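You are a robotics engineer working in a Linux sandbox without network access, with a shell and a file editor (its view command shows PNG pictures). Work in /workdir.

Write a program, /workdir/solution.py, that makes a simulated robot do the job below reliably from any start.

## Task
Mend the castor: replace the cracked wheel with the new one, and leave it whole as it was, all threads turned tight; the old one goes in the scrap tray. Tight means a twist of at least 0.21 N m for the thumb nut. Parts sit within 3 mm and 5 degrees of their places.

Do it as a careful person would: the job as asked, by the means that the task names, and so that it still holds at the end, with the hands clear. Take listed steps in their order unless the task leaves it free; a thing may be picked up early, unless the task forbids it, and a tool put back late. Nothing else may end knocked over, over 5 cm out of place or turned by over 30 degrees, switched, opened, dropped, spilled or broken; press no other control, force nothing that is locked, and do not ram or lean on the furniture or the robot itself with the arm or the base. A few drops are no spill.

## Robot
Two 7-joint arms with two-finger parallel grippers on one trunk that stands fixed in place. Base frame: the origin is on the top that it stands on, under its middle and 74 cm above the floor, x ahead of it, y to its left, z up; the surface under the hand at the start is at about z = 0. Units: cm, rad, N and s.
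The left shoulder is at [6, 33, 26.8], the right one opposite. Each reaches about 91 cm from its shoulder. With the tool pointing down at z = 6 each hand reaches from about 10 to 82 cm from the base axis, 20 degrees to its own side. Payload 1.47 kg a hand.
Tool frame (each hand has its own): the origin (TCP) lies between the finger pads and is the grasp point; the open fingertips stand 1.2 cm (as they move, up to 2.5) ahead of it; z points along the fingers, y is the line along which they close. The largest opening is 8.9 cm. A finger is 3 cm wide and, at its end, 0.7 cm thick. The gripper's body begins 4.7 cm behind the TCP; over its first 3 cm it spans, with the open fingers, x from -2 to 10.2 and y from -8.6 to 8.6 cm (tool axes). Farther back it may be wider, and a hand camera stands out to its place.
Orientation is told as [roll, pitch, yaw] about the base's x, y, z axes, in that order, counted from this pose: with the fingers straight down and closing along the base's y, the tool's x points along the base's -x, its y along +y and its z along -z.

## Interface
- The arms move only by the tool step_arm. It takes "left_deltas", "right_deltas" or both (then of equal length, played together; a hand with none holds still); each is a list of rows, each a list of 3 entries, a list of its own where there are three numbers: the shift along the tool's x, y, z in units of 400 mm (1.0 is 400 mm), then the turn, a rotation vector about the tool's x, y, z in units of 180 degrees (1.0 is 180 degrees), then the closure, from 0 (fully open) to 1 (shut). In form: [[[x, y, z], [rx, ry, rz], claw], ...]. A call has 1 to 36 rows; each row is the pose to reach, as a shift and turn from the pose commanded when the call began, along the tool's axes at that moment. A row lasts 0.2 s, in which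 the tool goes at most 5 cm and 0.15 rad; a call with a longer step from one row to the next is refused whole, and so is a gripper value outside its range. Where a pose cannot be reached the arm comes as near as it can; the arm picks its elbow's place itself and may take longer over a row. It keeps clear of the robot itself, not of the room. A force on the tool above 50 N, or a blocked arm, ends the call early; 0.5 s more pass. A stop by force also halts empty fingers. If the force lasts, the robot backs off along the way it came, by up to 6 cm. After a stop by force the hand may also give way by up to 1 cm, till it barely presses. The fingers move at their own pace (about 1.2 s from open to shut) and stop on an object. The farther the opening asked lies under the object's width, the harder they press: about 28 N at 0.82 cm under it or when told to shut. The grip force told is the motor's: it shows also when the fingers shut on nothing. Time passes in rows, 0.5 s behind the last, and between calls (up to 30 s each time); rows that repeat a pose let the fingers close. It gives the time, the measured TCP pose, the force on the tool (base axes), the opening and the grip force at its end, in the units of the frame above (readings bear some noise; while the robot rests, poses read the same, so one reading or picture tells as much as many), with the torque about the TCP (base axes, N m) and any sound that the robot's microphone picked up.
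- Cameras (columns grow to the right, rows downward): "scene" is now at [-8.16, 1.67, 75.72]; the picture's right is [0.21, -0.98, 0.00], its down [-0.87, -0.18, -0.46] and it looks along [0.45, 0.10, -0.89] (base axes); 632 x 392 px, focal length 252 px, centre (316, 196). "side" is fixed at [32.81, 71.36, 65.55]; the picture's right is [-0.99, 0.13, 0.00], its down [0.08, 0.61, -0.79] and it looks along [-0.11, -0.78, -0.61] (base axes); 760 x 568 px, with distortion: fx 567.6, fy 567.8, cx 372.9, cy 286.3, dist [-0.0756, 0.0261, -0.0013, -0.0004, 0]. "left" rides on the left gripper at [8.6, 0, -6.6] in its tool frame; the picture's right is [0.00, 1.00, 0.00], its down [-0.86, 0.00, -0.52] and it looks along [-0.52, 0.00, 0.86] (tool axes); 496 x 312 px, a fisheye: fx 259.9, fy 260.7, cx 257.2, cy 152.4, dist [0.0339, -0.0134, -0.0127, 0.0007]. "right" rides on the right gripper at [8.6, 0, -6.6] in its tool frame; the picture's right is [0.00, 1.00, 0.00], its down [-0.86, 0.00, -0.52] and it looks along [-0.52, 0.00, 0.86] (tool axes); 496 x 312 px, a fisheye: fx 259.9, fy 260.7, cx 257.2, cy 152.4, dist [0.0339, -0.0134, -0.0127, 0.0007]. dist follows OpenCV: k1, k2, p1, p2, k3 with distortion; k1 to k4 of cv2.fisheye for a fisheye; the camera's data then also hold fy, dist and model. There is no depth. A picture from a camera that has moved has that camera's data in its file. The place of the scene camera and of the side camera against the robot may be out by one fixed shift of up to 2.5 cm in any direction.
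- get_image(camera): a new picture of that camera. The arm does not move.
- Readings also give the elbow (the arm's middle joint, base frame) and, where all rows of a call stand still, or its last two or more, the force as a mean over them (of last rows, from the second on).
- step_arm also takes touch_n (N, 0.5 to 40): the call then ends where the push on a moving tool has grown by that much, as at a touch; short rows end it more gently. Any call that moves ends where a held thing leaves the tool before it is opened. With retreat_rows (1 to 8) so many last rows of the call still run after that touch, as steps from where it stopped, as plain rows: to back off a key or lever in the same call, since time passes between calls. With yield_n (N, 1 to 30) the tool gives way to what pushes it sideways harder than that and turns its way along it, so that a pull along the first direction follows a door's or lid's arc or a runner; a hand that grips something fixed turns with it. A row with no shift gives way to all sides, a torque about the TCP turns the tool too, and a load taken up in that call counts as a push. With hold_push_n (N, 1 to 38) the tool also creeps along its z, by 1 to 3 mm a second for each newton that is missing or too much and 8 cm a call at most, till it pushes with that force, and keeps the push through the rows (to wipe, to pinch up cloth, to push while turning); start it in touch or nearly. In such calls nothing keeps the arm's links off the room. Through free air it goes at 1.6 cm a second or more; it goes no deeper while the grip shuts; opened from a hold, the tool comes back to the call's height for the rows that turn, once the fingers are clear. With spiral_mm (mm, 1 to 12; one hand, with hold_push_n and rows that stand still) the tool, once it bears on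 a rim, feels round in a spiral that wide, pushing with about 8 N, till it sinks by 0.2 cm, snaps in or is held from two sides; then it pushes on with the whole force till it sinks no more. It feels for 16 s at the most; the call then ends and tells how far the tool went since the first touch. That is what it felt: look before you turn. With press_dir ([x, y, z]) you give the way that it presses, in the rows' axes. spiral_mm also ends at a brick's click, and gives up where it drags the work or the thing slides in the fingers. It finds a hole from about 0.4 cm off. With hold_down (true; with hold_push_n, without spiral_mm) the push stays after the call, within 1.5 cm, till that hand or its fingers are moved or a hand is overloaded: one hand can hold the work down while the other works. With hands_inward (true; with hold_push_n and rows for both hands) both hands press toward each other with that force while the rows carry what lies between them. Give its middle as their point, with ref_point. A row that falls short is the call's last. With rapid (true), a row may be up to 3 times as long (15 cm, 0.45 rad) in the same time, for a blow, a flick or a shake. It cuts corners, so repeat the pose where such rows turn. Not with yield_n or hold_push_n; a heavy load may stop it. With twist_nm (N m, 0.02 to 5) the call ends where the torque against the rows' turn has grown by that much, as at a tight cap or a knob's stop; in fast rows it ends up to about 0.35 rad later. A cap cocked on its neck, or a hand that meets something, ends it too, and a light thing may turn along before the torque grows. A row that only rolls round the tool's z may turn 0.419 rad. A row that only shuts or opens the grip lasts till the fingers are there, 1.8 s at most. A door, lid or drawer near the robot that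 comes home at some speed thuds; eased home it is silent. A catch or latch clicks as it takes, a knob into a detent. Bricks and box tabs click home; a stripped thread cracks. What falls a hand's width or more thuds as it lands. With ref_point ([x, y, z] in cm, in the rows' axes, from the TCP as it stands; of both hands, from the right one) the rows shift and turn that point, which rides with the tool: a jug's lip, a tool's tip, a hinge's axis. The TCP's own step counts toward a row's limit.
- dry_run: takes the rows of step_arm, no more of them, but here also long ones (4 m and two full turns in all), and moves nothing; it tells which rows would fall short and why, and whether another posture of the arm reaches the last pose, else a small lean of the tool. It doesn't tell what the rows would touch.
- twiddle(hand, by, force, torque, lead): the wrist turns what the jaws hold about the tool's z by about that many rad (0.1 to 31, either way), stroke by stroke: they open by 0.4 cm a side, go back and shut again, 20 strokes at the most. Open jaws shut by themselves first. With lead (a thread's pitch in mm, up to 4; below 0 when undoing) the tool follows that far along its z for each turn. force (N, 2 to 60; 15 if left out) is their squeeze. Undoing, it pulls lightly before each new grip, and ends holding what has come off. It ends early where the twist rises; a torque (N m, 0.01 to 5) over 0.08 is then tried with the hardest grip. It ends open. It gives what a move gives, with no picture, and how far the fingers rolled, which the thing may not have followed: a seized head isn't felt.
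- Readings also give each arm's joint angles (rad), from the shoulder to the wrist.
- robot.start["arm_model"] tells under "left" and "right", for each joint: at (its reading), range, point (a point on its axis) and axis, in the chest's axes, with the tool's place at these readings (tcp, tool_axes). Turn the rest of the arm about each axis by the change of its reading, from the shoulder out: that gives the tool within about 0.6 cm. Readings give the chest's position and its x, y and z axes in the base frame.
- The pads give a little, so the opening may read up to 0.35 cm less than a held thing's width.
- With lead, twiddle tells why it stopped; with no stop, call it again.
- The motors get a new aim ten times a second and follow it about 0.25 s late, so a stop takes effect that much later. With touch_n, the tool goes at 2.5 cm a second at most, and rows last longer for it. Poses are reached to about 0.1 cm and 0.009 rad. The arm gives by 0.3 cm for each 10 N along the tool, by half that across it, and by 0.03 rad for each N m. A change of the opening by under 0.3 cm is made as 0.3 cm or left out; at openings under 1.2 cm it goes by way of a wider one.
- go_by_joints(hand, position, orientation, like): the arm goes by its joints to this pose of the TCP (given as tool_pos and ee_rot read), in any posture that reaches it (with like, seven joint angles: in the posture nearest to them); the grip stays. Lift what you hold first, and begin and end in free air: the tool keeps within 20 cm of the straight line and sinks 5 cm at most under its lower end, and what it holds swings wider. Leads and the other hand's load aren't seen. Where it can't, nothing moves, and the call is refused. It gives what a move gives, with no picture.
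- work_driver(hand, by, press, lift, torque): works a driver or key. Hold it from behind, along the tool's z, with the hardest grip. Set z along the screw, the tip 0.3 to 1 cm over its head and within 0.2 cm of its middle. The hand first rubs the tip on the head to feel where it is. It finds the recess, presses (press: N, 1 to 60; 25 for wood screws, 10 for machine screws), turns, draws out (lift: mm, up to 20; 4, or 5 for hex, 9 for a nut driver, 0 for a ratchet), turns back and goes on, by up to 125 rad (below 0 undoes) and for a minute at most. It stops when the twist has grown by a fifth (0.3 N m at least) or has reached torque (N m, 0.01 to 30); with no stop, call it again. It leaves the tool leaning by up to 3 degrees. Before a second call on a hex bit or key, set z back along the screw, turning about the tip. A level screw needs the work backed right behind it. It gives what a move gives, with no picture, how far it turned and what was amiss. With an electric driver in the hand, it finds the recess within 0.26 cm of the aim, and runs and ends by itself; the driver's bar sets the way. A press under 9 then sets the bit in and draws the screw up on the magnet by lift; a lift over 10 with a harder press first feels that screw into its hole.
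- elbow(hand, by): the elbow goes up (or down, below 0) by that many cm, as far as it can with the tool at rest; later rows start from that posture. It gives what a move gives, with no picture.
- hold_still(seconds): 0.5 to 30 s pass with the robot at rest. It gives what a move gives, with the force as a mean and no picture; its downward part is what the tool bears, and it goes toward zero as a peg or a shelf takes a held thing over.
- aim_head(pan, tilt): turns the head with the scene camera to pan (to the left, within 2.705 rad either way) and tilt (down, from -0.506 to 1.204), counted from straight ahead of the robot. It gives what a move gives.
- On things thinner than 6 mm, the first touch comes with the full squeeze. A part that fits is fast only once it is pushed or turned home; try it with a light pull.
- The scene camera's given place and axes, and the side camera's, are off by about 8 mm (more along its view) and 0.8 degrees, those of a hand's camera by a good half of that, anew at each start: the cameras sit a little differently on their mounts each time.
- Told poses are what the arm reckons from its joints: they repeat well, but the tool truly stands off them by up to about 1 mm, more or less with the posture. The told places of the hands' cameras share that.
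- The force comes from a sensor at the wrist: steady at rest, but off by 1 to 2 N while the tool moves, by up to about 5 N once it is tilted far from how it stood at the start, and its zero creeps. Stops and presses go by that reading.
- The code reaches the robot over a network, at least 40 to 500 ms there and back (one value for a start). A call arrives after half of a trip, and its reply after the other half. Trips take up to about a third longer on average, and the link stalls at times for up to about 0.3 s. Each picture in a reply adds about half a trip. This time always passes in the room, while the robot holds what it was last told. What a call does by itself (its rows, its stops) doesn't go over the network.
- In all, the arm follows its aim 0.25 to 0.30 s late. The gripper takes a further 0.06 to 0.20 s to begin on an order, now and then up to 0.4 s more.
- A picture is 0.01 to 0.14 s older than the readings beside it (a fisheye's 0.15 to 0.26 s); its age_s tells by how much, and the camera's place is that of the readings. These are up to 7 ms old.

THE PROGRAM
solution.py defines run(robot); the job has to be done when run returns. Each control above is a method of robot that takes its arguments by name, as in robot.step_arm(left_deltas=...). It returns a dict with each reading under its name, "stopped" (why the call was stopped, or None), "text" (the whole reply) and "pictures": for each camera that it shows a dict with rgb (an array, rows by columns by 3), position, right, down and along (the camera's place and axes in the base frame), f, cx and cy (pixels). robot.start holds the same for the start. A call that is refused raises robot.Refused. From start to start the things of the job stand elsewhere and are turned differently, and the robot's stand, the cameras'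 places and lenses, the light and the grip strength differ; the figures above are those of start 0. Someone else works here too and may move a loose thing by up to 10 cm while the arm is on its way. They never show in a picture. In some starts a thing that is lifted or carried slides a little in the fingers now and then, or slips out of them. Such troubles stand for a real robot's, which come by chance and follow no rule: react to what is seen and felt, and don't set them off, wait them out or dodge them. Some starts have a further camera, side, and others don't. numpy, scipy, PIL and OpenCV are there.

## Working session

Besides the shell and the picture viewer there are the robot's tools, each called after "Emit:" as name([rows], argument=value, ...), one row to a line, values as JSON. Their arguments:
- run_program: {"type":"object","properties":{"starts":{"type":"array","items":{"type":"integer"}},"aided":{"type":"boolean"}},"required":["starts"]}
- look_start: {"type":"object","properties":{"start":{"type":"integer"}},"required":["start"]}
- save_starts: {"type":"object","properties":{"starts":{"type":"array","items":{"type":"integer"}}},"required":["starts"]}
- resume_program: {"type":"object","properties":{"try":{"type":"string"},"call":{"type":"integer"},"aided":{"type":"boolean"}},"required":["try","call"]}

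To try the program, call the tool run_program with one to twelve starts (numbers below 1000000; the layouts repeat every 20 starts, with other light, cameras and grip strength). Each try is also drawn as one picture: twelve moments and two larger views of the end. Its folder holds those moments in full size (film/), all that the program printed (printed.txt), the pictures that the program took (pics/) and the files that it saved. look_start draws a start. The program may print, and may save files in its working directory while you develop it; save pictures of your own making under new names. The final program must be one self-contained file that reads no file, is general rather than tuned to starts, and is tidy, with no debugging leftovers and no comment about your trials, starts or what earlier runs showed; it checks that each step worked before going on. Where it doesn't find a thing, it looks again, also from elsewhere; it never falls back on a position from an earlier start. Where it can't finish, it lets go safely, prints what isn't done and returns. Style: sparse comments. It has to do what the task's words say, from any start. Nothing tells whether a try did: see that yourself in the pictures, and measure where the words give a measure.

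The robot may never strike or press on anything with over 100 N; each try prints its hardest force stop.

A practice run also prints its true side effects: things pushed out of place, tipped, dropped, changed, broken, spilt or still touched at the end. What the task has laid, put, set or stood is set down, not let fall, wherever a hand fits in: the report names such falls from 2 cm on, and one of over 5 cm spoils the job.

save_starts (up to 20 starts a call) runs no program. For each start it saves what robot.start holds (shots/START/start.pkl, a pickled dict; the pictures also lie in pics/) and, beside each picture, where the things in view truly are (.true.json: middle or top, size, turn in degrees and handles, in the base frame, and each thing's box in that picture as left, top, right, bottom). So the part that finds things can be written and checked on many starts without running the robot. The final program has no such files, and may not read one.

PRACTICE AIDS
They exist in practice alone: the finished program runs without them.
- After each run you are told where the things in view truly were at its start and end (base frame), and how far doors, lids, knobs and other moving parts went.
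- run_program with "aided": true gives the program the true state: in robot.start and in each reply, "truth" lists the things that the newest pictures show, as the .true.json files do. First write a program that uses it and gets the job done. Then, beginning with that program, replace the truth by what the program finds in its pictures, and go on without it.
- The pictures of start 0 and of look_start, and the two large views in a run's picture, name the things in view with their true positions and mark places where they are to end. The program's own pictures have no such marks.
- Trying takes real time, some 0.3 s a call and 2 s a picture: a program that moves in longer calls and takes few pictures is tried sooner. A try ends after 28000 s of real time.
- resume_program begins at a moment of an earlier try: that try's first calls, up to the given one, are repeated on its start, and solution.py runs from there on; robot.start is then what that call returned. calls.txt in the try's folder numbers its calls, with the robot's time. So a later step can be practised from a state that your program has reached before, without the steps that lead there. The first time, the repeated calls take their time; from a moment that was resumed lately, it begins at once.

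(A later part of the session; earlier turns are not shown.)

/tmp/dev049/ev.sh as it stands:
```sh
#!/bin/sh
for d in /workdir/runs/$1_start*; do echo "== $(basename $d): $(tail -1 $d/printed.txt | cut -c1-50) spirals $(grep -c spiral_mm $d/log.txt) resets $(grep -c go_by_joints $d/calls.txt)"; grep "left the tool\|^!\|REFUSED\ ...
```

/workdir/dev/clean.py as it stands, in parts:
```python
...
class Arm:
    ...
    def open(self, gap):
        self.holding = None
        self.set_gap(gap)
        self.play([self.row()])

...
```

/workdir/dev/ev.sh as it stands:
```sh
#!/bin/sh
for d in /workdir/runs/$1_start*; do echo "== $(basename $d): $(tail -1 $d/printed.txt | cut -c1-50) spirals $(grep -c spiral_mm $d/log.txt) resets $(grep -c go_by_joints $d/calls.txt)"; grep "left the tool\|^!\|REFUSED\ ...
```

Emit:
run_program(starts=[244,245,246,247,248,249,250,251,252,253,254,259])

```text
start 244: the program ran to its end; ended at 637 s after 372 calls; force stops 0; side effects: none; picture: runs/053_start244/film.png
truly, at the start (base frame, cm): new wheel middle [32.3, -22.6, 1.8], turned -144.0 degrees; thread guard middle [32.9, 10.1, 9.6], turned -90.0 degrees; thumb nut middle [32.9, 10.1, 10.9], turned -90.0 degrees; axle cap middle [32.9, 10.1, 12.8], turned -90.0 degrees; cracked wheel middle [32.9, 10.1, 7.2], turned -90.0 degrees; castor scrap top [32.9, 40.1, 0.4], turned -90.0 degrees; scrap tray middle [32.9, 40.1, 2.0], turned -90.0 degrees; leaflet middle [59.3, -2.3, 13.3], turned -82.0 degrees
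truly, at the end (base frame, cm): new wheel middle [32.9, 10.1, 7.2], turned 165.0 degrees; thread guard middle [32.9, 10.1, 9.6], turned 156.0 degrees; thumb nut middle [32.9, 10.1, 10.9], turned -134.0 degrees; axle cap middle [32.9, 10.1, 12.8], turned -147.0 degrees; cracked wheel middle [32.9, 40.0, 2.2], turned -80.0 degrees; castor scrap top [32.9, 40.1, 0.4], turned -90.0 degrees; leaflet middle [59.3, -2.3, 13.3], turned -82.0 degrees; scrap tray middle [32.9, 40.1, 2.0], turned -90.0 degrees
Trying again: the new wheel is not as it was left.
The castor is mended.

start 245: the program ran to its end; ended at 751 s after 381 calls; force stops 0; side effects: none; picture: runs/053_start245/film.png
truly, at the start (base frame, cm): new wheel middle [12.0, -14.4, 1.8], turned 117.0 degrees; thread guard middle [27.9, -4.9, 9.6], turned -90.0 degrees; thumb nut middle [27.9, -4.9, 10.9], turned -90.0 degrees; axle cap middle [27.9, -4.9, 12.8], turned -90.0 degrees; cracked wheel middle [27.9, -4.9, 7.2], turned -90.0 degrees; castor scrap top [27.9, 25.1, 0.4], turned -90.0 degrees; leaflet middle [50.2, -22.9, 13.3], turned -92.0 degrees; scrap tray middle [27.9, 25.1, 2.0], turned -90.0 degrees
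truly, at the end (base frame, cm): new wheel middle [27.9, -4.9, 7.2], turned -18.0 degrees; thread guard middle [27.8, -4.9, 9.6], turned 158.0 degrees; thumb nut middle [27.9, -4.9, 10.9], turned -36.0 degrees; axle cap middle [27.9, -4.9, 12.8], turned -176.0 degrees; cracked wheel middle [28.4, 24.7, 2.2], turned -83.0 degrees; castor scrap top [27.9, 25.1, 0.4], turned -90.0 degrees; leaflet middle [50.2, -22.9, 13.3], turned -92.0 degrees; scrap tray middle [27.9, 25.1, 2.0], turned -90.0 degrees
Trying again: the new wheel is not as it was left.
Trying again: the new wheel needs a fresh grip.
The castor is mended.

start 246: the program ran to its end; ended at 711 s after 327 calls; force stops 0; side effects: none; picture: runs/053_start246/film.png
truly, at the start (base frame, cm): new wheel middle [36.8, -16.4, 1.8], turned -138.0 degrees; thread guard middle [32.9, 5.1, 9.6], turned -90.0 degrees; thumb nut middle [32.9, 5.1, 10.9], turned -90.0 degrees; axle cap middle [32.9, 5.1, 12.8], turned -90.0 degrees; cracked wheel middle [32.9, 5.1, 7.2], turned -90.0 degrees; castor scrap top [32.9, 35.1, 0.4], turned -90.0 degrees; scrap tray middle [32.9, 35.1, 2.0], turned -90.0 degrees; leaflet middle [63.3, -12.1, 13.3], turned -90.0 degrees
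truly, at the end (base frame, cm): new wheel middle [32.9, 5.1, 7.2], turned -126.0 degrees; thread guard middle [32.9, 5.1, 9.6], turned -135.0 degrees; thumb nut middle [32.9, 5.1, 10.9], turned -77.0 degrees; axle cap middle [32.9, 5.1, 12.8], turned -68.0 degrees; cracked wheel middle [32.9, 34.8, 2.2], turned -85.0 degrees; castor scrap top [32.9, 35.1, 0.4], turned -90.0 degrees; leaflet middle [63.3, -12.1, 13.3], turned -90.0 degrees; scrap tray middle [32.9, 35.1, 2.0], turned -90.0 degrees
The castor is mended.

start 247: the program ran to its end; ended at 616 s after 344 calls; force stops 0; side effects: none; picture: runs/053_start247/film.png
truly, at the start (base frame, cm): new wheel middle [16.1, -6.6, 1.8], turned 82.0 degrees; thread guard middle [27.9, 5.1, 9.6], turned -90.0 degrees; thumb nut middle [27.9, 5.1, 10.9], turned -90.0 degrees; axle cap middle [27.9, 5.1, 12.8], turned -90.0 degrees; cracked wheel middle [27.9, 5.1, 7.2], turned -90.0 degrees; castor scrap top [27.9, 35.1, 0.4], turned -90.0 degrees; leaflet middle [51.1, -5.3, 13.3], turned -90.0 degrees; scrap tray middle [27.9, 35.1, 2.0], turned -90.0 degrees
truly, at the end (base frame, cm): new wheel middle [27.9, 5.1, 7.2], turned -51.0 degrees; thread guard middle [27.9, 5.2, 9.6], turned -124.0 degrees; thumb nut middle [27.9, 5.1, 10.9], turned 176.0 degrees; axle cap middle [27.9, 5.1, 12.8], turned -132.0 degrees; cracked wheel middle [28.0, 34.7, 2.2], turned -56.0 degrees; castor scrap top [27.9, 35.1, 0.4], turned -90.0 degrees; leaflet middle [51.1, -5.3, 13.3], turned -90.0 degrees; scrap tray middle [27.9, 35.1, 2.0], turned -90.0 degrees
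Trying again: the new wheel needs a fresh grip.
The castor is mended.

start 248: the program ran to its end; ended at 708 s after 383 calls; force stops 0; side effects: none; picture: runs/053_start248/film.png
truly, at the start (base frame, cm): new wheel middle [30.5, -24.9, 1.8], turned 114.0 degrees; thread guard middle [32.9, -4.9, 9.6], turned -90.0 degrees; thumb nut middle [32.9, -4.9, 10.9], turned -90.0 degrees; axle cap middle [32.9, -4.9, 12.8], turned -90.0 degrees; cracked wheel middle [32.9, -4.9, 7.2], turned -90.0 degrees; castor scrap top [32.9, 25.1, 0.4], turned -90.0 degrees; leaflet middle [58.7, -6.4, 13.3], turned -88.0 degrees; scrap tray middle [32.9, 25.1, 2.0], turned -90.0 degrees
truly, at the end (base frame, cm): new wheel middle [32.9, -4.9, 7.2], turned 125.0 degrees; thread guard middle [33.0, -4.9, 9.6], turned -146.0 degrees; thumb nut middle [32.9, -4.9, 10.9], turned 2.0 degrees; axle cap middle [32.9, -4.9, 12.8], turned -78.0 degrees; cracked wheel middle [33.2, 24.7, 2.2], turned -86.0 degrees; castor scrap top [32.9, 25.1, 0.4], turned -90.0 degrees; leaflet middle [58.7, -6.4, 13.3], turned -88.0 degrees; scrap tray middle [32.9, 25.1, 2.0], turned -90.0 degrees
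Trying again: the nut is not as it was left.
The castor is mended.

start 249: the program ran to its end; ended at 689 s after 328 calls; force stops 0; side effects: none; picture: runs/053_start249/film.png
truly, at the start (base frame, cm): new wheel middle [29.8, -26.0, 1.8], turned 66.0 degrees; thread guard middle [32.9, -4.9, 9.6], turned -90.0 degrees; thumb nut middle [32.9, -4.9, 10.9], turned -90.0 degrees; axle cap middle [32.9, -4.9, 12.8], turned -90.0 degrees; cracked wheel middle [32.9, -4.9, 7.2], turned -90.0 degrees; castor scrap top [32.9, 25.1, 0.4], turned -90.0 degrees; scrap tray middle [32.9, 25.1, 2.0], turned -90.0 degrees; leaflet middle [59.3, -23.3, 13.3], turned -101.0 degrees
truly, at the end (base frame, cm): new wheel middle [32.9, -4.9, 7.2], turned 78.0 degrees; thread guard middle [32.9, -4.8, 9.6], turned -146.0 degrees; thumb nut middle [32.9, -4.9, 10.9], turned -43.0 degrees; axle cap middle [32.9, -4.9, 12.8], turned -123.0 degrees; cracked wheel middle [32.8, 24.8, 2.2], turned -86.0 degrees; castor scrap top [32.9, 25.1, 0.4], turned -90.0 degrees; leaflet middle [59.3, -23.3, 13.3], turned -101.0 degrees; scrap tray middle [32.9, 25.1, 2.0], turned -90.0 degrees
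The castor is mended.

start 250: the program ran to its end; ended at 690 s after 334 calls; force stops 0; side effects: none; picture: runs/053_start250/film.png
truly, at the start (base frame, cm): new wheel middle [32.4, -10.3, 1.8], turned 144.0 degrees; thread guard middle [27.9, 5.1, 9.6], turned -90.0 degrees; thumb nut middle [27.9, 5.1, 10.9], turned -90.0 degrees; axle cap middle [27.9, 5.1, 12.8], turned -90.0 degrees; cracked wheel middle [27.9, 5.1, 7.2], turned -90.0 degrees; castor scrap top [27.9, 35.1, 0.4], turned -90.0 degrees; leaflet middle [53.2, -7.7, 13.3], turned -86.0 degrees; scrap tray middle [27.9, 35.1, 2.0], turned -90.0 degrees
truly, at the end (base frame, cm): new wheel middle [27.9, 5.1, 7.2], turned 129.0 degrees; thread guard middle [27.9, 5.2, 9.6], turned 159.0 degrees; thumb nut middle [27.9, 5.1, 10.9], turned -173.0 degrees; axle cap middle [27.9, 5.1, 12.8], turned -143.0 degrees; cracked wheel middle [28.0, 35.2, 2.2], turned -55.0 degrees; leaflet middle [53.2, -7.7, 13.3], turned -86.0 degrees; scrap tray middle [27.9, 35.1, 2.0], turned -90.0 degrees
The castor is mended.

start 251: the program ran to its end; ended at 648 s after 310 calls; force stops 0; side effects: none; picture: runs/053_start251/film.png
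truly, at the start (base frame, cm): new wheel middle [21.4, -26.7, 1.8], turned 51.0 degrees; thread guard middle [27.9, -9.9, 9.6], turned -90.0 degrees; thumb nut middle [27.9, -9.9, 10.9], turned -90.0 degrees; axle cap middle [27.9, -9.9, 12.8], turned -90.0 degrees; cracked wheel middle [27.9, -9.9, 7.2], turned -90.0 degrees; castor scrap top [27.9, 20.1, 0.4], turned -90.0 degrees; scrap tray middle [27.9, 20.1, 2.0], turned -90.0 degrees; leaflet middle [55.5, -27.0, 13.3], turned -91.0 degrees
truly, at the end (base frame, cm): new wheel middle [27.9, -9.9, 7.2], turned -14.0 degrees; thread guard middle [27.9, -9.8, 9.6], turned -145.0 degrees; thumb nut middle [27.9, -9.9, 10.9], turned -49.0 degrees; axle cap middle [27.9, -9.9, 12.8], turned -124.0 degrees; cracked wheel middle [28.0, 20.1, 2.2], turned -80.0 degrees; castor scrap top [27.9, 20.1, 0.4], turned -90.0 degrees; leaflet middle [55.5, -27.0, 13.3], turned -91.0 degrees; scrap tray middle [27.9, 20.1, 2.0], turned -90.0 degrees
The castor is mended.

start 252: the program ran to its end; ended at 568 s after 302 calls; force stops 0; side effects: none; picture: runs/053_start252/film.png
truly, at the start (base frame, cm): new wheel middle [28.1, -27.6, 1.8], turned 8.0 degrees; thread guard middle [22.9, -4.9, 9.6], turned -90.0 degrees; thumb nut middle [22.9, -4.9, 10.9], turned -90.0 degrees; axle cap middle [22.9, -4.9, 12.8], turned -90.0 degrees; cracked wheel middle [22.9, -4.9, 7.2], turned -90.0 degrees; castor scrap top [22.9, 25.1, 0.4], turned -90.0 degrees; leaflet middle [52.2, -21.2, 13.3], turned -94.0 degrees; scrap tray middle [22.9, 25.1, 2.0], turned -90.0 degrees
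truly, at the end (base frame, cm): new wheel middle [23.0, -4.9, 7.2], turned 67.0 degrees; thread guard middle [22.9, -4.9, 9.6], turned -113.0 degrees; thumb nut middle [22.9, -4.9, 10.9], turned 1.0 degrees; axle cap middle [22.9, -4.9, 12.8], turned -89.0 degrees; cracked wheel middle [22.8, 24.8, 2.2], turned -72.0 degrees; castor scrap top [22.9, 25.1, 0.4], turned -90.0 degrees; leaflet middle [52.2, -21.2, 13.3], turned -94.0 degrees; scrap tray middle [22.9, 25.1, 2.0], turned -90.0 degrees
The castor is mended.

start 253: the program ran to its end; ended at 650 s after 321 calls; force stops 0; side effects: none; picture: runs/053_start253/film.png
truly, at the start (base frame, cm): new wheel middle [37.4, -20.1, 1.8], turned -107.0 degrees; thread guard middle [32.9, -4.9, 9.6], turned -90.0 degrees; thumb nut middle [32.9, -4.9, 10.9], turned -90.0 degrees; axle cap middle [32.9, -4.9, 12.8], turned -90.0 degrees; cracked wheel middle [32.9, -4.9, 7.2], turned -90.0 degrees; castor scrap top [32.9, 25.1, 0.4], turned -90.0 degrees; scrap tray middle [32.9, 25.1, 2.0], turned -90.0 degrees; leaflet middle [60.9, -20.4, 13.3], turned -88.0 degrees
truly, at the end (base frame, cm): new wheel middle [32.9, -4.8, 7.2], turned -103.0 degrees; thread guard middle [33.0, -4.9, 9.6], turned -146.0 degrees; thumb nut middle [32.9, -4.9, 10.9], turned -55.0 degrees; axle cap middle [32.9, -4.9, 12.8], turned -124.0 degrees; cracked wheel middle [33.2, 24.7, 2.2], turned -85.0 degrees; castor scrap top [32.9, 25.1, 0.4], turned -90.0 degrees; leaflet middle [60.9, -20.4, 13.3], turned -88.0 degrees; scrap tray middle [32.9, 25.1, 2.0], turned -90.0 degrees
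The castor is mended.

start 254: the program ran to its end; ended at 657 s after 404 calls; force stops 0; side effects: none; picture: runs/053_start254/film.png
truly, at the start (base frame, cm): new wheel middle [13.1, -17.5, 1.8], turned 173.0 degrees; thread guard middle [32.9, 5.1, 9.6], turned -90.0 degrees; thumb nut middle [32.9, 5.1, 10.9], turned -90.0 degrees; axle cap middle [32.9, 5.1, 12.8], turned -90.0 degrees; cracked wheel middle [32.9, 5.1, 7.2], turned -90.0 degrees; castor scrap top [32.9, 35.1, 0.4], turned -90.0 degrees; scrap tray middle [32.9, 35.1, 2.0], turned -90.0 degrees; leaflet middle [53.8, -0.2, 13.3], turned -91.0 degrees
truly, at the end (base frame, cm): new wheel middle [32.9, 5.1, 7.2], turned 106.0 degrees; thread guard middle [32.9, 5.1, 9.6], turned -135.0 degrees; thumb nut middle [32.9, 5.1, 10.9], turned -84.0 degrees; axle cap middle [32.9, 5.1, 12.8], turned -136.0 degrees; cracked wheel middle [33.0, 34.8, 2.2], turned -85.0 degrees; castor scrap top [32.9, 35.1, 0.4], turned -90.0 degrees; leaflet middle [53.8, -0.2, 13.3], turned -91.0 degrees; scrap tray middle [32.9, 35.1, 2.0], turned -90.0 degrees
Trying again: the new wheel is not as it was left.
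Trying again: the new wheel needs a fresh grip.
The castor is mended.

start 259: the program ran to its end; ended at 811 s after 425 calls; force stops 0; side effects: none; picture: runs/053_start259/film.png
truly, at the start (base frame, cm): new wheel middle [28.4, -5.8, 1.8], turned -103.0 degrees; thread guard middle [22.9, 10.1, 9.6], turned -90.0 degrees; thumb nut middle [22.9, 10.1, 10.9], turned -90.0 degrees; axle cap middle [22.9, 10.1, 12.8], turned -90.0 degrees; cracked wheel middle [22.9, 10.1, 7.2], turned -90.0 degrees; castor scrap top [22.9, 40.1, 0.4], turned -90.0 degrees; leaflet middle [49.4, -2.5, 13.3], turned -84.0 degrees; scrap tray middle [22.9, 40.1, 2.0], turned -90.0 degrees
truly, at the end (base frame, cm): new wheel middle [22.9, 10.1, 7.2], turned -66.0 degrees; thread guard middle [22.9, 10.1, 9.6], turned 180.0 degrees; thumb nut middle [22.9, 10.1, 10.9], turned 97.0 degrees; axle cap middle [22.9, 10.1, 12.8], turned -151.0 degrees; cracked wheel middle [22.8, 40.0, 2.2], turned -70.0 degrees; castor scrap top [23.0, 40.1, 0.4], turned -90.0 degrees; leaflet middle [49.4, -2.5, 13.3], turned -84.0 degrees; scrap tray middle [23.0, 40.1, 2.0], turned -90.0 degrees
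Trying again: the new wheel left the fingers.
Trying again: the guard is not as it was left.
The castor is mended.
```

```bash
cd /workdir; dev/ev.sh 053; echo presses: $(grep -l "leant\|hardest" runs/053_*/log.txt | wc -l); for d in runs/053_start*; do grep -B1 "tighten -> True" $d/log.txt | grep -o "Mz=[^ ]*" | tr '\n' ' '; done; echo; python3 - <<'EOF'
import re,glob,numpy as np
for f in sorted(glob.glob('/workdir/runs/053_*/log.txt')):
    F=[np.linalg.norm(eval(m)) for m in re.findall(r'F=(\[[^]]*\])',open(f).read())]
    print(f.split('/')[-2], 'max force read %.0f'%max(F), 'snap' if 'snap' in open(f).read() else 'NO SNAP')
EOF
```

```text
== 053_start244: The castor is mended. spirals 1 resets 4
!!!! pick Astray('the new wheel is not as it was left')
!!! take Astray('the new wheel is not as it was left')
== 053_start245: The castor is mended. spirals 0 resets 4
!!!! pick Astray('the new wheel is not as it was left')
!!! take Astray('the new wheel is not as it was left')
== 053_start246: The castor is mended. spirals 0 resets 4
== 053_start247: The castor is mended. spirals 1 resets 5
== 053_start248: The castor is mended. spirals 3 resets 4
!!!! pick Astray('the nut is not as it was left')
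!!! take Astray('the nut is not as it was left')
== 053_start249: The castor is mended. spirals 2 resets 4
== 053_start250: The castor is mended. spirals 2 resets 5
== 053_start251: The castor is mended. spirals 2 resets 4
== 053_start252: The castor is mended. spirals 1 resets 4
== 053_start253: The castor is mended. spirals 1 resets 4
== 053_start254: The castor is mended. spirals 2 resets 4
!!!! pick Astray('the new wheel is not as it was left')
!!! take Astray('the new wheel is not as it was left')
== 053_start259: The castor is mended. spirals 1 resets 4
  [182] t=369 n=10 p=[25.73, 2.5, 12.89] gap=0.0  : the held thing left the tool 
!!!! pick Astray('the guard is not as it was left')
!!! take Astray('the guard is not as it was left')
presses: 0
Mz=0.51 Mz=0.34 Mz=0.34 Mz=0.37 Mz=0.38 Mz=0.42 Mz=0.33 Mz=0.38 Mz=0.38 Mz=0.39 Mz=0.39 Mz=0.39 
053_start244 max force read 28 snap
053_start245 max force read 25 snap
053_start246 max force read 23 snap
053_start247 max force read 14 snap
053_start248 max force read 13 snap
053_start249 max force read 23 snap
053_start250 max force read 25 snap
053_start251 max force read 19 snap
053_start252 max force read 14 snap
053_start253 max force read 13 snap
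053_start254 max force read 20 snap
053_start259 max force read 13 snap
```

Emit:
run_program(starts=[255,256,257,258,260,261,262,263,264,279,299,284])

```text
start 255: the program ran to its end; ended at 689 s after 349 calls; force stops 0; side effects: none; picture: runs/054_start255/film.png
truly, at the start (base frame, cm): new wheel middle [20.7, -32.1, 1.8], turned 143.0 degrees; thread guard middle [27.9, 0.1, 9.6], turned -90.0 degrees; thumb nut middle [27.9, 0.1, 10.9], turned -90.0 degrees; axle cap middle [27.9, 0.1, 12.8], turned -90.0 degrees; cracked wheel middle [27.9, 0.1, 7.2], turned -90.0 degrees; castor scrap top [27.9, 30.1, 0.4], turned -90.0 degrees; leaflet middle [55.7, -6.0, 13.3], turned -88.0 degrees; scrap tray middle [27.9, 30.1, 2.0], turned -90.0 degrees
truly, at the end (base frame, cm): new wheel middle [27.9, 0.1, 7.2], turned 29.0 degrees; thread guard middle [27.9, 0.1, 9.6], turned -158.0 degrees; thumb nut middle [27.9, 0.1, 10.9], turned -25.0 degrees; axle cap middle [27.9, 0.1, 12.8], turned -50.0 degrees; cracked wheel middle [28.5, 30.1, 2.2], turned -94.0 degrees; castor scrap top [27.9, 30.1, 0.4], turned -90.0 degrees; leaflet middle [55.7, -6.0, 13.3], turned -88.0 degrees; scrap tray middle [27.9, 30.1, 2.0], turned -90.0 degrees
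Trying again: the cap left the fingers.
The castor is mended.

start 256: the program ran to its end; ended at 579 s after 313 calls; force stops 0; side effects: none; picture: runs/054_start256/film.png
truly, at the start (base frame, cm): new wheel middle [28.8, -25.8, 1.8], turned -156.0 degrees; thread guard middle [27.9, 0.1, 9.6], turned -90.0 degrees; thumb nut middle [27.9, 0.1, 10.9], turned -90.0 degrees; axle cap middle [27.9, 0.1, 12.8], turned -90.0 degrees; cracked wheel middle [27.9, 0.1, 7.2], turned -90.0 degrees; castor scrap top [27.9, 30.1, 0.4], turned -90.0 degrees; leaflet middle [54.2, -11.7, 13.3], turned -90.0 degrees; scrap tray middle [27.9, 30.1, 2.0], turned -90.0 degrees
truly, at the end (base frame, cm): new wheel middle [27.9, 0.1, 7.2], turned -143.0 degrees; thread guard middle [27.9, 0.1, 9.6], turned -159.0 degrees; thumb nut middle [27.9, 0.1, 10.9], turned -66.0 degrees; axle cap middle [27.9, 0.1, 12.8], turned -46.0 degrees; cracked wheel middle [28.0, 29.9, 2.2], turned -98.0 degrees; castor scrap top [27.9, 30.2, 0.4], turned -90.0 degrees; leaflet middle [54.2, -11.7, 13.3], turned -90.0 degrees; scrap tray middle [27.9, 30.2, 2.0], turned -90.0 degrees
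The castor is mended.

start 257: the program ran to its end; ended at 590 s after 302 calls; force stops 0; side effects: none; picture: runs/054_start257/film.png
truly, at the start (base frame, cm): new wheel middle [27.7, -23.5, 1.8], turned -149.0 degrees; thread guard middle [32.9, 0.1, 9.6], turned -90.0 degrees; thumb nut middle [32.9, 0.1, 10.9], turned -90.0 degrees; axle cap middle [32.9, 0.1, 12.8], turned -90.0 degrees; cracked wheel middle [32.9, 0.1, 7.2], turned -90.0 degrees; castor scrap top [32.9, 30.1, 0.4], turned -90.0 degrees; leaflet middle [58.0, -17.0, 13.3], turned -89.0 degrees; scrap tray middle [32.9, 30.1, 2.0], turned -90.0 degrees
truly, at the end (base frame, cm): new wheel middle [32.9, 0.2, 7.2], turned 162.0 degrees; thread guard middle [33.0, 0.1, 9.6], turned 158.0 degrees; thumb nut middle [32.9, 0.1, 10.9], turned -80.0 degrees; axle cap middle [32.9, 0.1, 12.8], turned -101.0 degrees; cracked wheel middle [33.2, 30.0, 2.2], turned -90.0 degrees; castor scrap top [32.9, 30.1, 0.4], turned -90.0 degrees; leaflet middle [58.0, -17.0, 13.3], turned -89.0 degrees; scrap tray middle [32.9, 30.1, 2.0], turned -90.0 degrees
The castor is mended.

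start 258: the program ran to its end; ended at 965 s after 532 calls; force stops 0; side effects: none; picture: runs/054_start258/film.png
truly, at the start (base frame, cm): new wheel middle [32.2, -25.8, 1.8], turned -115.0 degrees; thread guard middle [27.9, -9.9, 9.6], turned -90.0 degrees; thumb nut middle [27.9, -9.9, 10.9], turned -90.0 degrees; axle cap middle [27.9, -9.9, 12.8], turned -90.0 degrees; cracked wheel middle [27.9, -9.9, 7.2], turned -90.0 degrees; castor scrap top [27.9, 20.1, 0.4], turned -90.0 degrees; leaflet middle [52.5, -16.5, 13.3], turned -92.0 degrees; scrap tray middle [27.9, 20.1, 2.0], turned -90.0 degrees
truly, at the end (base frame, cm): new wheel middle [27.9, -9.9, 7.2], turned -126.0 degrees; thread guard middle [27.9, -9.9, 9.6], turned 173.0 degrees; thumb nut middle [27.9, -9.9, 10.9], turned -162.0 degrees; axle cap middle [27.9, -9.9, 12.8], turned -64.0 degrees; cracked wheel middle [27.9, 19.6, 2.2], turned -89.0 degrees; leaflet middle [52.5, -16.5, 13.3], turned -92.0 degrees; scrap tray middle [27.9, 20.1, 2.0], turned -90.0 degrees
Trying again: the new wheel left the fingers.
Trying again: the cap is not as it was left.
Trying again: the cap left the fingers.
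The castor is mended.

start 260: the program ran to its end; ended at 711 s after 345 calls; force stops 0; side effects: none; picture: runs/054_start260/film.png
truly, at the start (base frame, cm): new wheel middle [30.7, -20.9, 1.8], turned 149.0 degrees; thread guard middle [32.9, -4.9, 9.6], turned -90.0 degrees; thumb nut middle [32.9, -4.9, 10.9], turned -90.0 degrees; axle cap middle [32.9, -4.9, 12.8], turned -90.0 degrees; cracked wheel middle [32.9, -4.9, 7.2], turned -90.0 degrees; castor scrap top [32.9, 25.1, 0.4], turned -90.0 degrees; leaflet middle [55.0, -25.1, 13.3], turned -80.0 degrees; scrap tray middle [32.9, 25.1, 2.0], turned -90.0 degrees
truly, at the end (base frame, cm): new wheel middle [32.9, -4.9, 7.2], turned 103.0 degrees; thread guard middle [32.9, -4.9, 9.6], turned 170.0 degrees; thumb nut middle [32.9, -4.9, 10.9], turned -87.0 degrees; axle cap middle [32.9, -4.9, 12.8], turned -119.0 degrees; cracked wheel middle [33.2, 24.7, 2.2], turned -86.0 degrees; castor scrap top [32.9, 25.1, 0.4], turned -90.0 degrees; leaflet middle [55.0, -25.1, 13.3], turned -80.0 degrees; scrap tray middle [32.9, 25.1, 2.0], turned -90.0 degrees
The castor is mended.

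start 261: the program ran to its end; ended at 572 s after 321 calls; force stops 0; side effects: none; picture: runs/054_start261/film.png
truly, at the start (base frame, cm): new wheel middle [42.8, -23.0, 1.8], turned -162.0 degrees; thread guard middle [32.9, -4.9, 9.6], turned -90.0 degrees; thumb nut middle [32.9, -4.9, 10.9], turned -90.0 degrees; axle cap middle [32.9, -4.9, 12.8], turned -90.0 degrees; cracked wheel middle [32.9, -4.9, 7.2], turned -90.0 degrees; castor scrap top [32.9, 25.1, 0.4], turned -90.0 degrees; leaflet middle [62.4, -17.5, 13.3], turned -90.0 degrees; scrap tray middle [32.9, 25.1, 2.0], turned -90.0 degrees
truly, at the end (base frame, cm): new wheel middle [32.9, -4.9, 7.2], turned -103.0 degrees; thread guard middle [32.9, -4.9, 9.6], turned -133.0 degrees; thumb nut middle [32.9, -4.9, 10.9], turned -40.0 degrees; axle cap middle [32.9, -4.9, 12.8], turned -78.0 degrees; cracked wheel middle [32.9, 25.3, 2.2], turned -89.0 degrees; castor scrap top [32.9, 25.1, 0.4], turned -90.0 degrees; leaflet middle [62.4, -17.5, 13.3], turned -90.0 degrees; scrap tray middle [32.9, 25.1, 2.0], turned -90.0 degrees
The castor is mended.

start 262: the program ran to its end; ended at 628 s after 328 calls; force stops 0; side effects: none; picture: runs/054_start262/film.png
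truly, at the start (base frame, cm): new wheel middle [33.2, -20.5, 1.8], turned -167.0 degrees; thread guard middle [27.9, -4.9, 9.6], turned -90.0 degrees; thumb nut middle [27.9, -4.9, 10.9], turned -90.0 degrees; axle cap middle [27.9, -4.9, 12.8], turned -90.0 degrees; cracked wheel middle [27.9, -4.9, 7.2], turned -90.0 degrees; castor scrap top [27.9, 25.1, 0.4], turned -90.0 degrees; scrap tray middle [27.9, 25.1, 2.0], turned -90.0 degrees; leaflet middle [56.4, -15.3, 13.3], turned -96.0 degrees
truly, at the end (base frame, cm): new wheel middle [27.9, -4.9, 7.2], turned -126.0 degrees; thread guard middle [28.0, -4.9, 9.6], turned -150.0 degrees; thumb nut middle [27.9, -4.9, 10.9], turned -26.0 degrees; axle cap middle [27.9, -4.9, 12.8], turned -132.0 degrees; cracked wheel middle [28.0, 24.8, 2.2], turned -61.0 degrees; castor scrap top [27.9, 25.1, 0.4], turned -90.0 degrees; leaflet middle [56.4, -15.3, 13.3], turned -96.0 degrees; scrap tray middle [27.9, 25.1, 2.0], turned -90.0 degrees
The castor is mended.

start 263: the program ran to its end; ended at 756 s after 344 calls; force stops 0; side effects: none; picture: runs/054_start263/film.png
truly, at the start (base frame, cm): new wheel middle [31.2, -38.5, 1.8], turned -40.0 degrees; thread guard middle [32.9, -4.9, 9.6], turned -90.0 degrees; thumb nut middle [32.9, -4.9, 10.9], turned -90.0 degrees; axle cap middle [32.9, -4.9, 12.8], turned -90.0 degrees; cracked wheel middle [32.9, -4.9, 7.2], turned -90.0 degrees; castor scrap top [32.9, 25.1, 0.4], turned -90.0 degrees; leaflet middle [55.2, -29.2, 13.3], turned -90.0 degrees; scrap tray middle [32.9, 25.1, 2.0], turned -90.0 degrees
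truly, at the end (base frame, cm): new wheel middle [32.9, -4.8, 7.2], turned -158.0 degrees; thread guard middle [33.0, -4.9, 9.6], turned 168.0 degrees; thumb nut middle [32.9, -4.9, 10.9], turned -86.0 degrees; axle cap middle [32.9, -4.9, 12.8], turned 179.0 degrees; cracked wheel middle [32.8, 25.2, 2.2], turned -85.0 degrees; castor scrap top [32.9, 25.1, 0.4], turned -90.0 degrees; leaflet middle [55.2, -29.2, 13.3], turned -90.0 degrees; scrap tray middle [32.9, 25.1, 2.0], turned -90.0 degrees
Trying again: the new wheel needs a fresh grip.
The castor is mended.

start 264: the program ran to its end; ended at 640 s after 325 calls; force stops 0; side effects: none; picture: runs/054_start264/film.png
truly, at the start (base frame, cm): new wheel middle [32.2, -22.6, 1.8], turned -144.0 degrees; thread guard middle [32.9, 10.1, 9.6], turned -90.0 degrees; thumb nut middle [32.9, 10.1, 10.9], turned -90.0 degrees; axle cap middle [32.9, 10.1, 12.8], turned -90.0 degrees; cracked wheel middle [32.9, 10.1, 7.2], turned -90.0 degrees; castor scrap top [32.9, 40.1, 0.4], turned -90.0 degrees; leaflet middle [59.3, -2.4, 13.3], turned -82.0 degrees; scrap tray middle [32.9, 40.1, 2.0], turned -90.0 degrees
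truly, at the end (base frame, cm): new wheel middle [32.9, 10.2, 7.2], turned 173.0 degrees; thread guard middle [32.9, 10.1, 9.6], turned 156.0 degrees; thumb nut middle [32.9, 10.1, 10.9], turned -134.0 degrees; axle cap middle [32.9, 10.1, 12.8], turned -147.0 degrees; cracked wheel middle [33.2, 39.9, 2.2], turned -80.0 degrees; castor scrap top [32.9, 40.1, 0.4], turned -90.0 degrees; leaflet middle [59.3, -2.4, 13.3], turned -82.0 degrees; scrap tray middle [32.9, 40.1, 2.0], turned -90.0 degrees
The castor is mended.

start 279: the program ran to its end; ended at 1642 s after 906 calls; force stops 0; side effects: none; picture: runs/054_start279/film.png
truly, at the start (base frame, cm): new wheel middle [28.4, -5.8, 1.8], turned -103.0 degrees; thread guard middle [22.9, 10.1, 9.6], turned -90.0 degrees; thumb nut middle [22.9, 10.1, 10.9], turned -90.0 degrees; axle cap middle [22.9, 10.1, 12.8], turned -90.0 degrees; cracked wheel middle [22.9, 10.1, 7.2], turned -90.0 degrees; castor scrap top [22.9, 40.1, 0.4], turned -90.0 degrees; leaflet middle [49.4, -2.5, 13.3], turned -84.0 degrees; scrap tray middle [22.9, 40.1, 2.0], turned -90.0 degrees
truly, at the end (base frame, cm): new wheel middle [22.9, 10.1, 7.2], turned -97.0 degrees; thread guard middle [22.9, 10.1, 9.6], turned 154.0 degrees; thumb nut middle [22.9, 10.1, 10.9], turned -25.0 degrees; axle cap middle [46.2, 50.0, 0.9], turned 20.0 degrees; cracked wheel middle [23.2, 40.1, 2.2], turned -70.0 degrees; castor scrap top [22.9, 40.1, 0.4], turned -90.0 degrees; scrap tray middle [22.9, 40.1, 2.0], turned -90.0 degrees
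Trying again: the cap is not as it was left.
Trying again: the cap has rolled away.
Trying again: the cap has rolled away.
Trying again: the cap has rolled away.
Trying again: the cap left the fingers.
Trying again: the cap has rolled away.
Trying again: the cap has rolled away.
Trying again: the cap has rolled away.
Trying again: the cap has rolled away.
Stopped: the cap could not be brought to its place. Not done: press on the cap.

start 299: the program ran to its end; ended at 668 s after 377 calls; force stops 0; side effects: none; picture: runs/054_start299/film.png
truly, at the start (base frame, cm): new wheel middle [28.4, -5.8, 1.8], turned -103.0 degrees; thread guard middle [22.9, 10.1, 9.6], turned -90.0 degrees; thumb nut middle [22.9, 10.1, 10.9], turned -90.0 degrees; axle cap middle [22.9, 10.1, 12.8], turned -90.0 degrees; cracked wheel middle [22.9, 10.1, 7.2], turned -90.0 degrees; castor scrap top [22.9, 40.1, 0.4], turned -90.0 degrees; leaflet middle [49.4, -2.5, 13.3], turned -84.0 degrees; scrap tray middle [22.9, 40.1, 2.0], turned -90.0 degrees
truly, at the end (base frame, cm): new wheel middle [22.9, 10.1, 7.2], turned -63.0 degrees; thread guard middle [22.9, 10.0, 9.6], turned -176.0 degrees; thumb nut middle [22.9, 10.1, 10.9], turned 98.0 degrees; axle cap middle [22.9, 10.1, 12.8], turned -157.0 degrees; cracked wheel middle [23.2, 39.6, 2.2], turned -95.0 degrees; castor scrap top [23.0, 40.2, 0.4], turned -90.0 degrees; leaflet middle [49.4, -2.5, 13.3], turned -84.0 degrees; scrap tray middle [23.0, 40.2, 2.0], turned -90.0 degrees
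Trying again: the guard is not as it was left.
The castor is mended.

start 284: the program ran to its end; ended at 623 s after 315 calls; force stops 0; side effects: none; picture: runs/054_start284/film.png
truly, at the start (base frame, cm): new wheel middle [32.2, -22.6, 1.8], turned -144.0 degrees; thread guard middle [32.9, 10.1, 9.6], turned -90.0 degrees; thumb nut middle [32.9, 10.1, 10.9], turned -90.0 degrees; axle cap middle [32.9, 10.1, 12.8], turned -90.0 degrees; cracked wheel middle [32.9, 10.1, 7.2], turned -90.0 degrees; castor scrap top [32.9, 40.1, 0.4], turned -90.0 degrees; leaflet middle [59.3, -2.4, 13.3], turned -82.0 degrees; scrap tray middle [32.9, 40.1, 2.0], turned -90.0 degrees
truly, at the end (base frame, cm): new wheel middle [32.9, 10.1, 7.2], turned 172.0 degrees; thread guard middle [32.9, 10.2, 9.6], turned 156.0 degrees; thumb nut middle [32.9, 10.1, 10.9], turned -134.0 degrees; axle cap middle [32.9, 10.1, 12.8], turned -148.0 degrees; cracked wheel middle [32.8, 40.0, 2.2], turned -80.0 degrees; castor scrap top [32.9, 40.1, 0.4], turned -90.0 degrees; leaflet middle [59.3, -2.4, 13.3], turned -82.0 degrees; scrap tray middle [32.9, 40.1, 2.0], turned -90.0 degrees
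The castor is mended.
```

```bash
cd /workdir; echo presses: $(grep -l "leant\|hardest" runs/054_*/log.txt | wc -l); n=$(grep -n "^# fit cap" runs/054_start279/log.txt | cut -d: -f1); tail -n +$n runs/054_start279/log.txt | grep -v "^  \[\|views_round\|^#* sweep\|^#* grips\|^#* approach\|^=* approach" | cut -c1-150 | head -150; grep -n "free_spot ->" runs/054_start279/log.txt
```

```text
presses: 0
# fit cap g
## carry cap deliver
### take cap
#### pick cap
===== grips -> ([43.   38.    2.8  -2.03  0.  ],[43.  38.   2.8 -3.6  0. ])
===== sweep -> ([42.83 38.24],0.00,1.20)
##### grasp cap [42.83 38.24  2.8  -2.03  0.  ]
===== grasp -> False
===== grips -> ([42.83 38.24  2.8  -2.02  0.  ],[42.83 38.24  2.8  -3.59  0.  ])
===== sweep -> ([44.7  36.55],0.00,0.08)
###### go_home
===== sweep -> ([44.92 39.98],0.00,0.03)
!!!! pick Astray('the cap is not as it was left')
!!! take Astray('the cap is not as it was left')
### let_go 4.40
### take cap
#### retrieve cap
##### locate cap ()
====== sweep -> ([41.04 30.5 ],0.00,1.15)
###### confirm cap [41.04 30.5 ] 0.00 ()
======= sweep -> ([41.13 30.55],0.00,1.16)
====== confirm -> ([41.13 30.55],0.00,[0. 0. 1.])
===== locate -> ([41.13 30.55],0.00,[0. 0. 1.])
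##### recover_small cap [41.13 30.55] 0.00
###### inspect cap [41.13 30.55]
======= sweep -> ([41.14 30.56],0.00,1.05)
###### tilting_place cap [41.13 30.55] -0.36
====== tilting_place -> [46. 32.]
###### grab cap [41.13 30.55] 0.00
======= grips -> ([41.13 30.55  2.8   2.48  0.  ])
====== grab -> True
###### set_down cap [46. 32.]
====== set_down -> True
###### stand_up cap [46. 32.]
####### inspect cap [46. 32.]
======== sweep -> ([46.05 32.04],0.00,1.06)
!!!!!! stand_up Astray('the cap has rolled away')
!!!!! recover_small Astray('the cap has rolled away')
!!!! retrieve Astray('the cap has rolled away')
!!! take Astray('the cap has rolled away')
### let_go 4.40
### take cap
#### retrieve cap
##### locate cap ()
====== sweep -> ([46.05 32.02],0.00,1.17)
###### confirm cap [46.05 32.02] 0.00 ()
======= sweep -> ([46.08 32.03],0.00,1.18)
====== confirm -> ([46.08 32.03],0.00,[0. 0. 1.])
===== locate -> ([46.08 32.03],0.00,[0. 0. 1.])
##### recover_small cap [46.08 32.03] 0.00
###### inspect cap [46.08 32.03]
======= sweep -> ([46.   32.08],0.30,1.09)
###### tilting_place cap [46.08 32.03] -0.36
====== tilting_place -> [46. 32.]
###### grab cap [46.08 32.03] 0.00
======= grips -> ([46.08 32.03  2.8   2.53  0.  ])
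====== grab -> True
###### set_down cap [46. 32.]
====== set_down -> True
###### stand_up cap [46. 32.]
####### inspect cap [46. 32.]
======== sweep -> ([46.   32.03],0.00,1.08)
======= inspect -> ([46.3  32.15],[ 0.5   0.5  -0.71])
####### turn_part cap [46.3  32.15] [ 0.5   0.5  -0.71]
######## tilting_place cap [46.3  32.15] -0.36
======== tilting_place -> [46. 32.]
======= turn_part -> [46. 32.]
####### inspect cap [46. 32.]
======== sweep -> ([45.5  32.23],0.30,1.10)
!!!!!! stand_up Astray('the cap has rolled away')
!!!!! recover_small Astray('the cap has rolled away')
!!!! retrieve Astray('the cap has rolled away')
!!! take Astray('the cap has rolled away')
### let_go 4.40
### take cap
#### retrieve cap
##### locate cap ()
====== sweep -> ([45.55 32.19],0.00,1.14)
###### confirm cap [45.55 32.19] 0.00 ()
======= sweep -> ([45.56 32.21],0.00,1.18)
====== confirm -> ([45.56 32.21],0.00,[0. 0. 1.])
===== locate -> ([45.56 32.21],0.00,[0. 0. 1.])
##### recover_small cap [45.56 32.21] 0.00
###### inspect cap [45.56 32.21]
======= sweep -> ([45.54 32.2 ],0.00,1.06)
###### tilting_place cap [45.56 32.21] -0.36
====== tilting_place -> [46. 32.]
###### grab cap [45.56 32.21] 0.00
======= grips -> ([45.56 32.21  2.8   2.53  0.  ])
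====== grab -> True
###### set_down cap [46. 32.]
====== set_down -> True
###### stand_up cap [46. 32.]
####### inspect cap [46. 32.]
======== sweep -> ([46.06 32.01],0.00,1.06)
!!!!!! stand_up Astray('the cap has rolled away')
!!!!! recover_small Astray('the cap has rolled away')
!!!! retrieve Astray('the cap has rolled away')
!!! take Astray('the cap has rolled away')
### let_go 4.40
### take cap
#### retrieve cap
##### locate cap ()
====== sweep -> ([46.08 32.01],0.00,1.17)
###### confirm cap [46.08 32.01] 0.00 ()
======= sweep -> ([46.08 32.02],0.00,1.18)
====== confirm -> ([46.08 32.02],0.00,[0. 0. 1.])
===== locate -> ([46.08 32.02],0.00,[0. 0. 1.])
##### recover_small cap [46.08 32.02] 0.00
###### inspect cap [46.08 32.02]
======= sweep -> ([46.01 32.04],0.30,1.09)
====== inspect -> ([46.91 31.14],[-0.71  0.71  0.  ])
###### tilting_place cap [46.91 31.14] -0.36
====== tilting_place -> [46. 32.]
###### grab cap [46.91 31.14] 0.00
======= grips -> ([46.91 31.14  2.8   2.7   0.  ])
====== grab -> True
###### set_down cap [46. 32.]
!!!!!! set_down Astray('the cap left the fingers')
!!!!! recover_small Astray('the cap left the fingers')
!!!! retrieve Astray('the cap left the fingers')
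!!! take Astray('the cap left the fingers')
### let_go 4.40
### take cap
#### retrieve cap
##### locate cap ()
====== sweep -> ([43.23 33.52],0.00,1.17)
###### confirm cap [43.23 33.52] 0.00 ()
======= sweep -> ([43.23 33.51],0.00,1.20)
====== confirm -> ([43.23 33.51],0.00,[0. 0. 1.])
===== locate -> ([43.23 33.51],0.00,[0. 0. 1.])
##### recover_small cap [43.23 33.51] 0.00
###### inspect cap [43.23 33.51]
======= sweep -> ([43.16 33.54],0.30,1.17)
====== inspect -> ([43.22 33.42],[-0.97  0.26  0.  ])
###### tilting_place cap [43.22 33.42] -0.36
====== tilting_place -> [46. 32.]
###### grab cap [43.22 33.42] 0.00
======= grips -> ([43.22 33.42  2.8  -3.72  0.  ])
====== grab -> True
###### set_down cap [46. 32.]
====== set_down -> True
###### stand_up cap [46. 32.]
####### inspect cap [46. 32.]
======== sweep -> ([46.42 31.81],0.00,1.12)
======= inspect -> ([46.36 31.69],[-0.71  0.71  0.  ])
####### turn_part cap [46.36 31.69] [-0.71  0.71  0.  ]
######## tilting_place cap [46.36 31.69] -0.36
======== tilting_place -> [46. 32.]
======= turn_part -> [46. 32.]
55:== free_spot -> [43. 38.]
86:== free_spot -> [46. 47.]
200:== free_spot -> [49. 59.]
```

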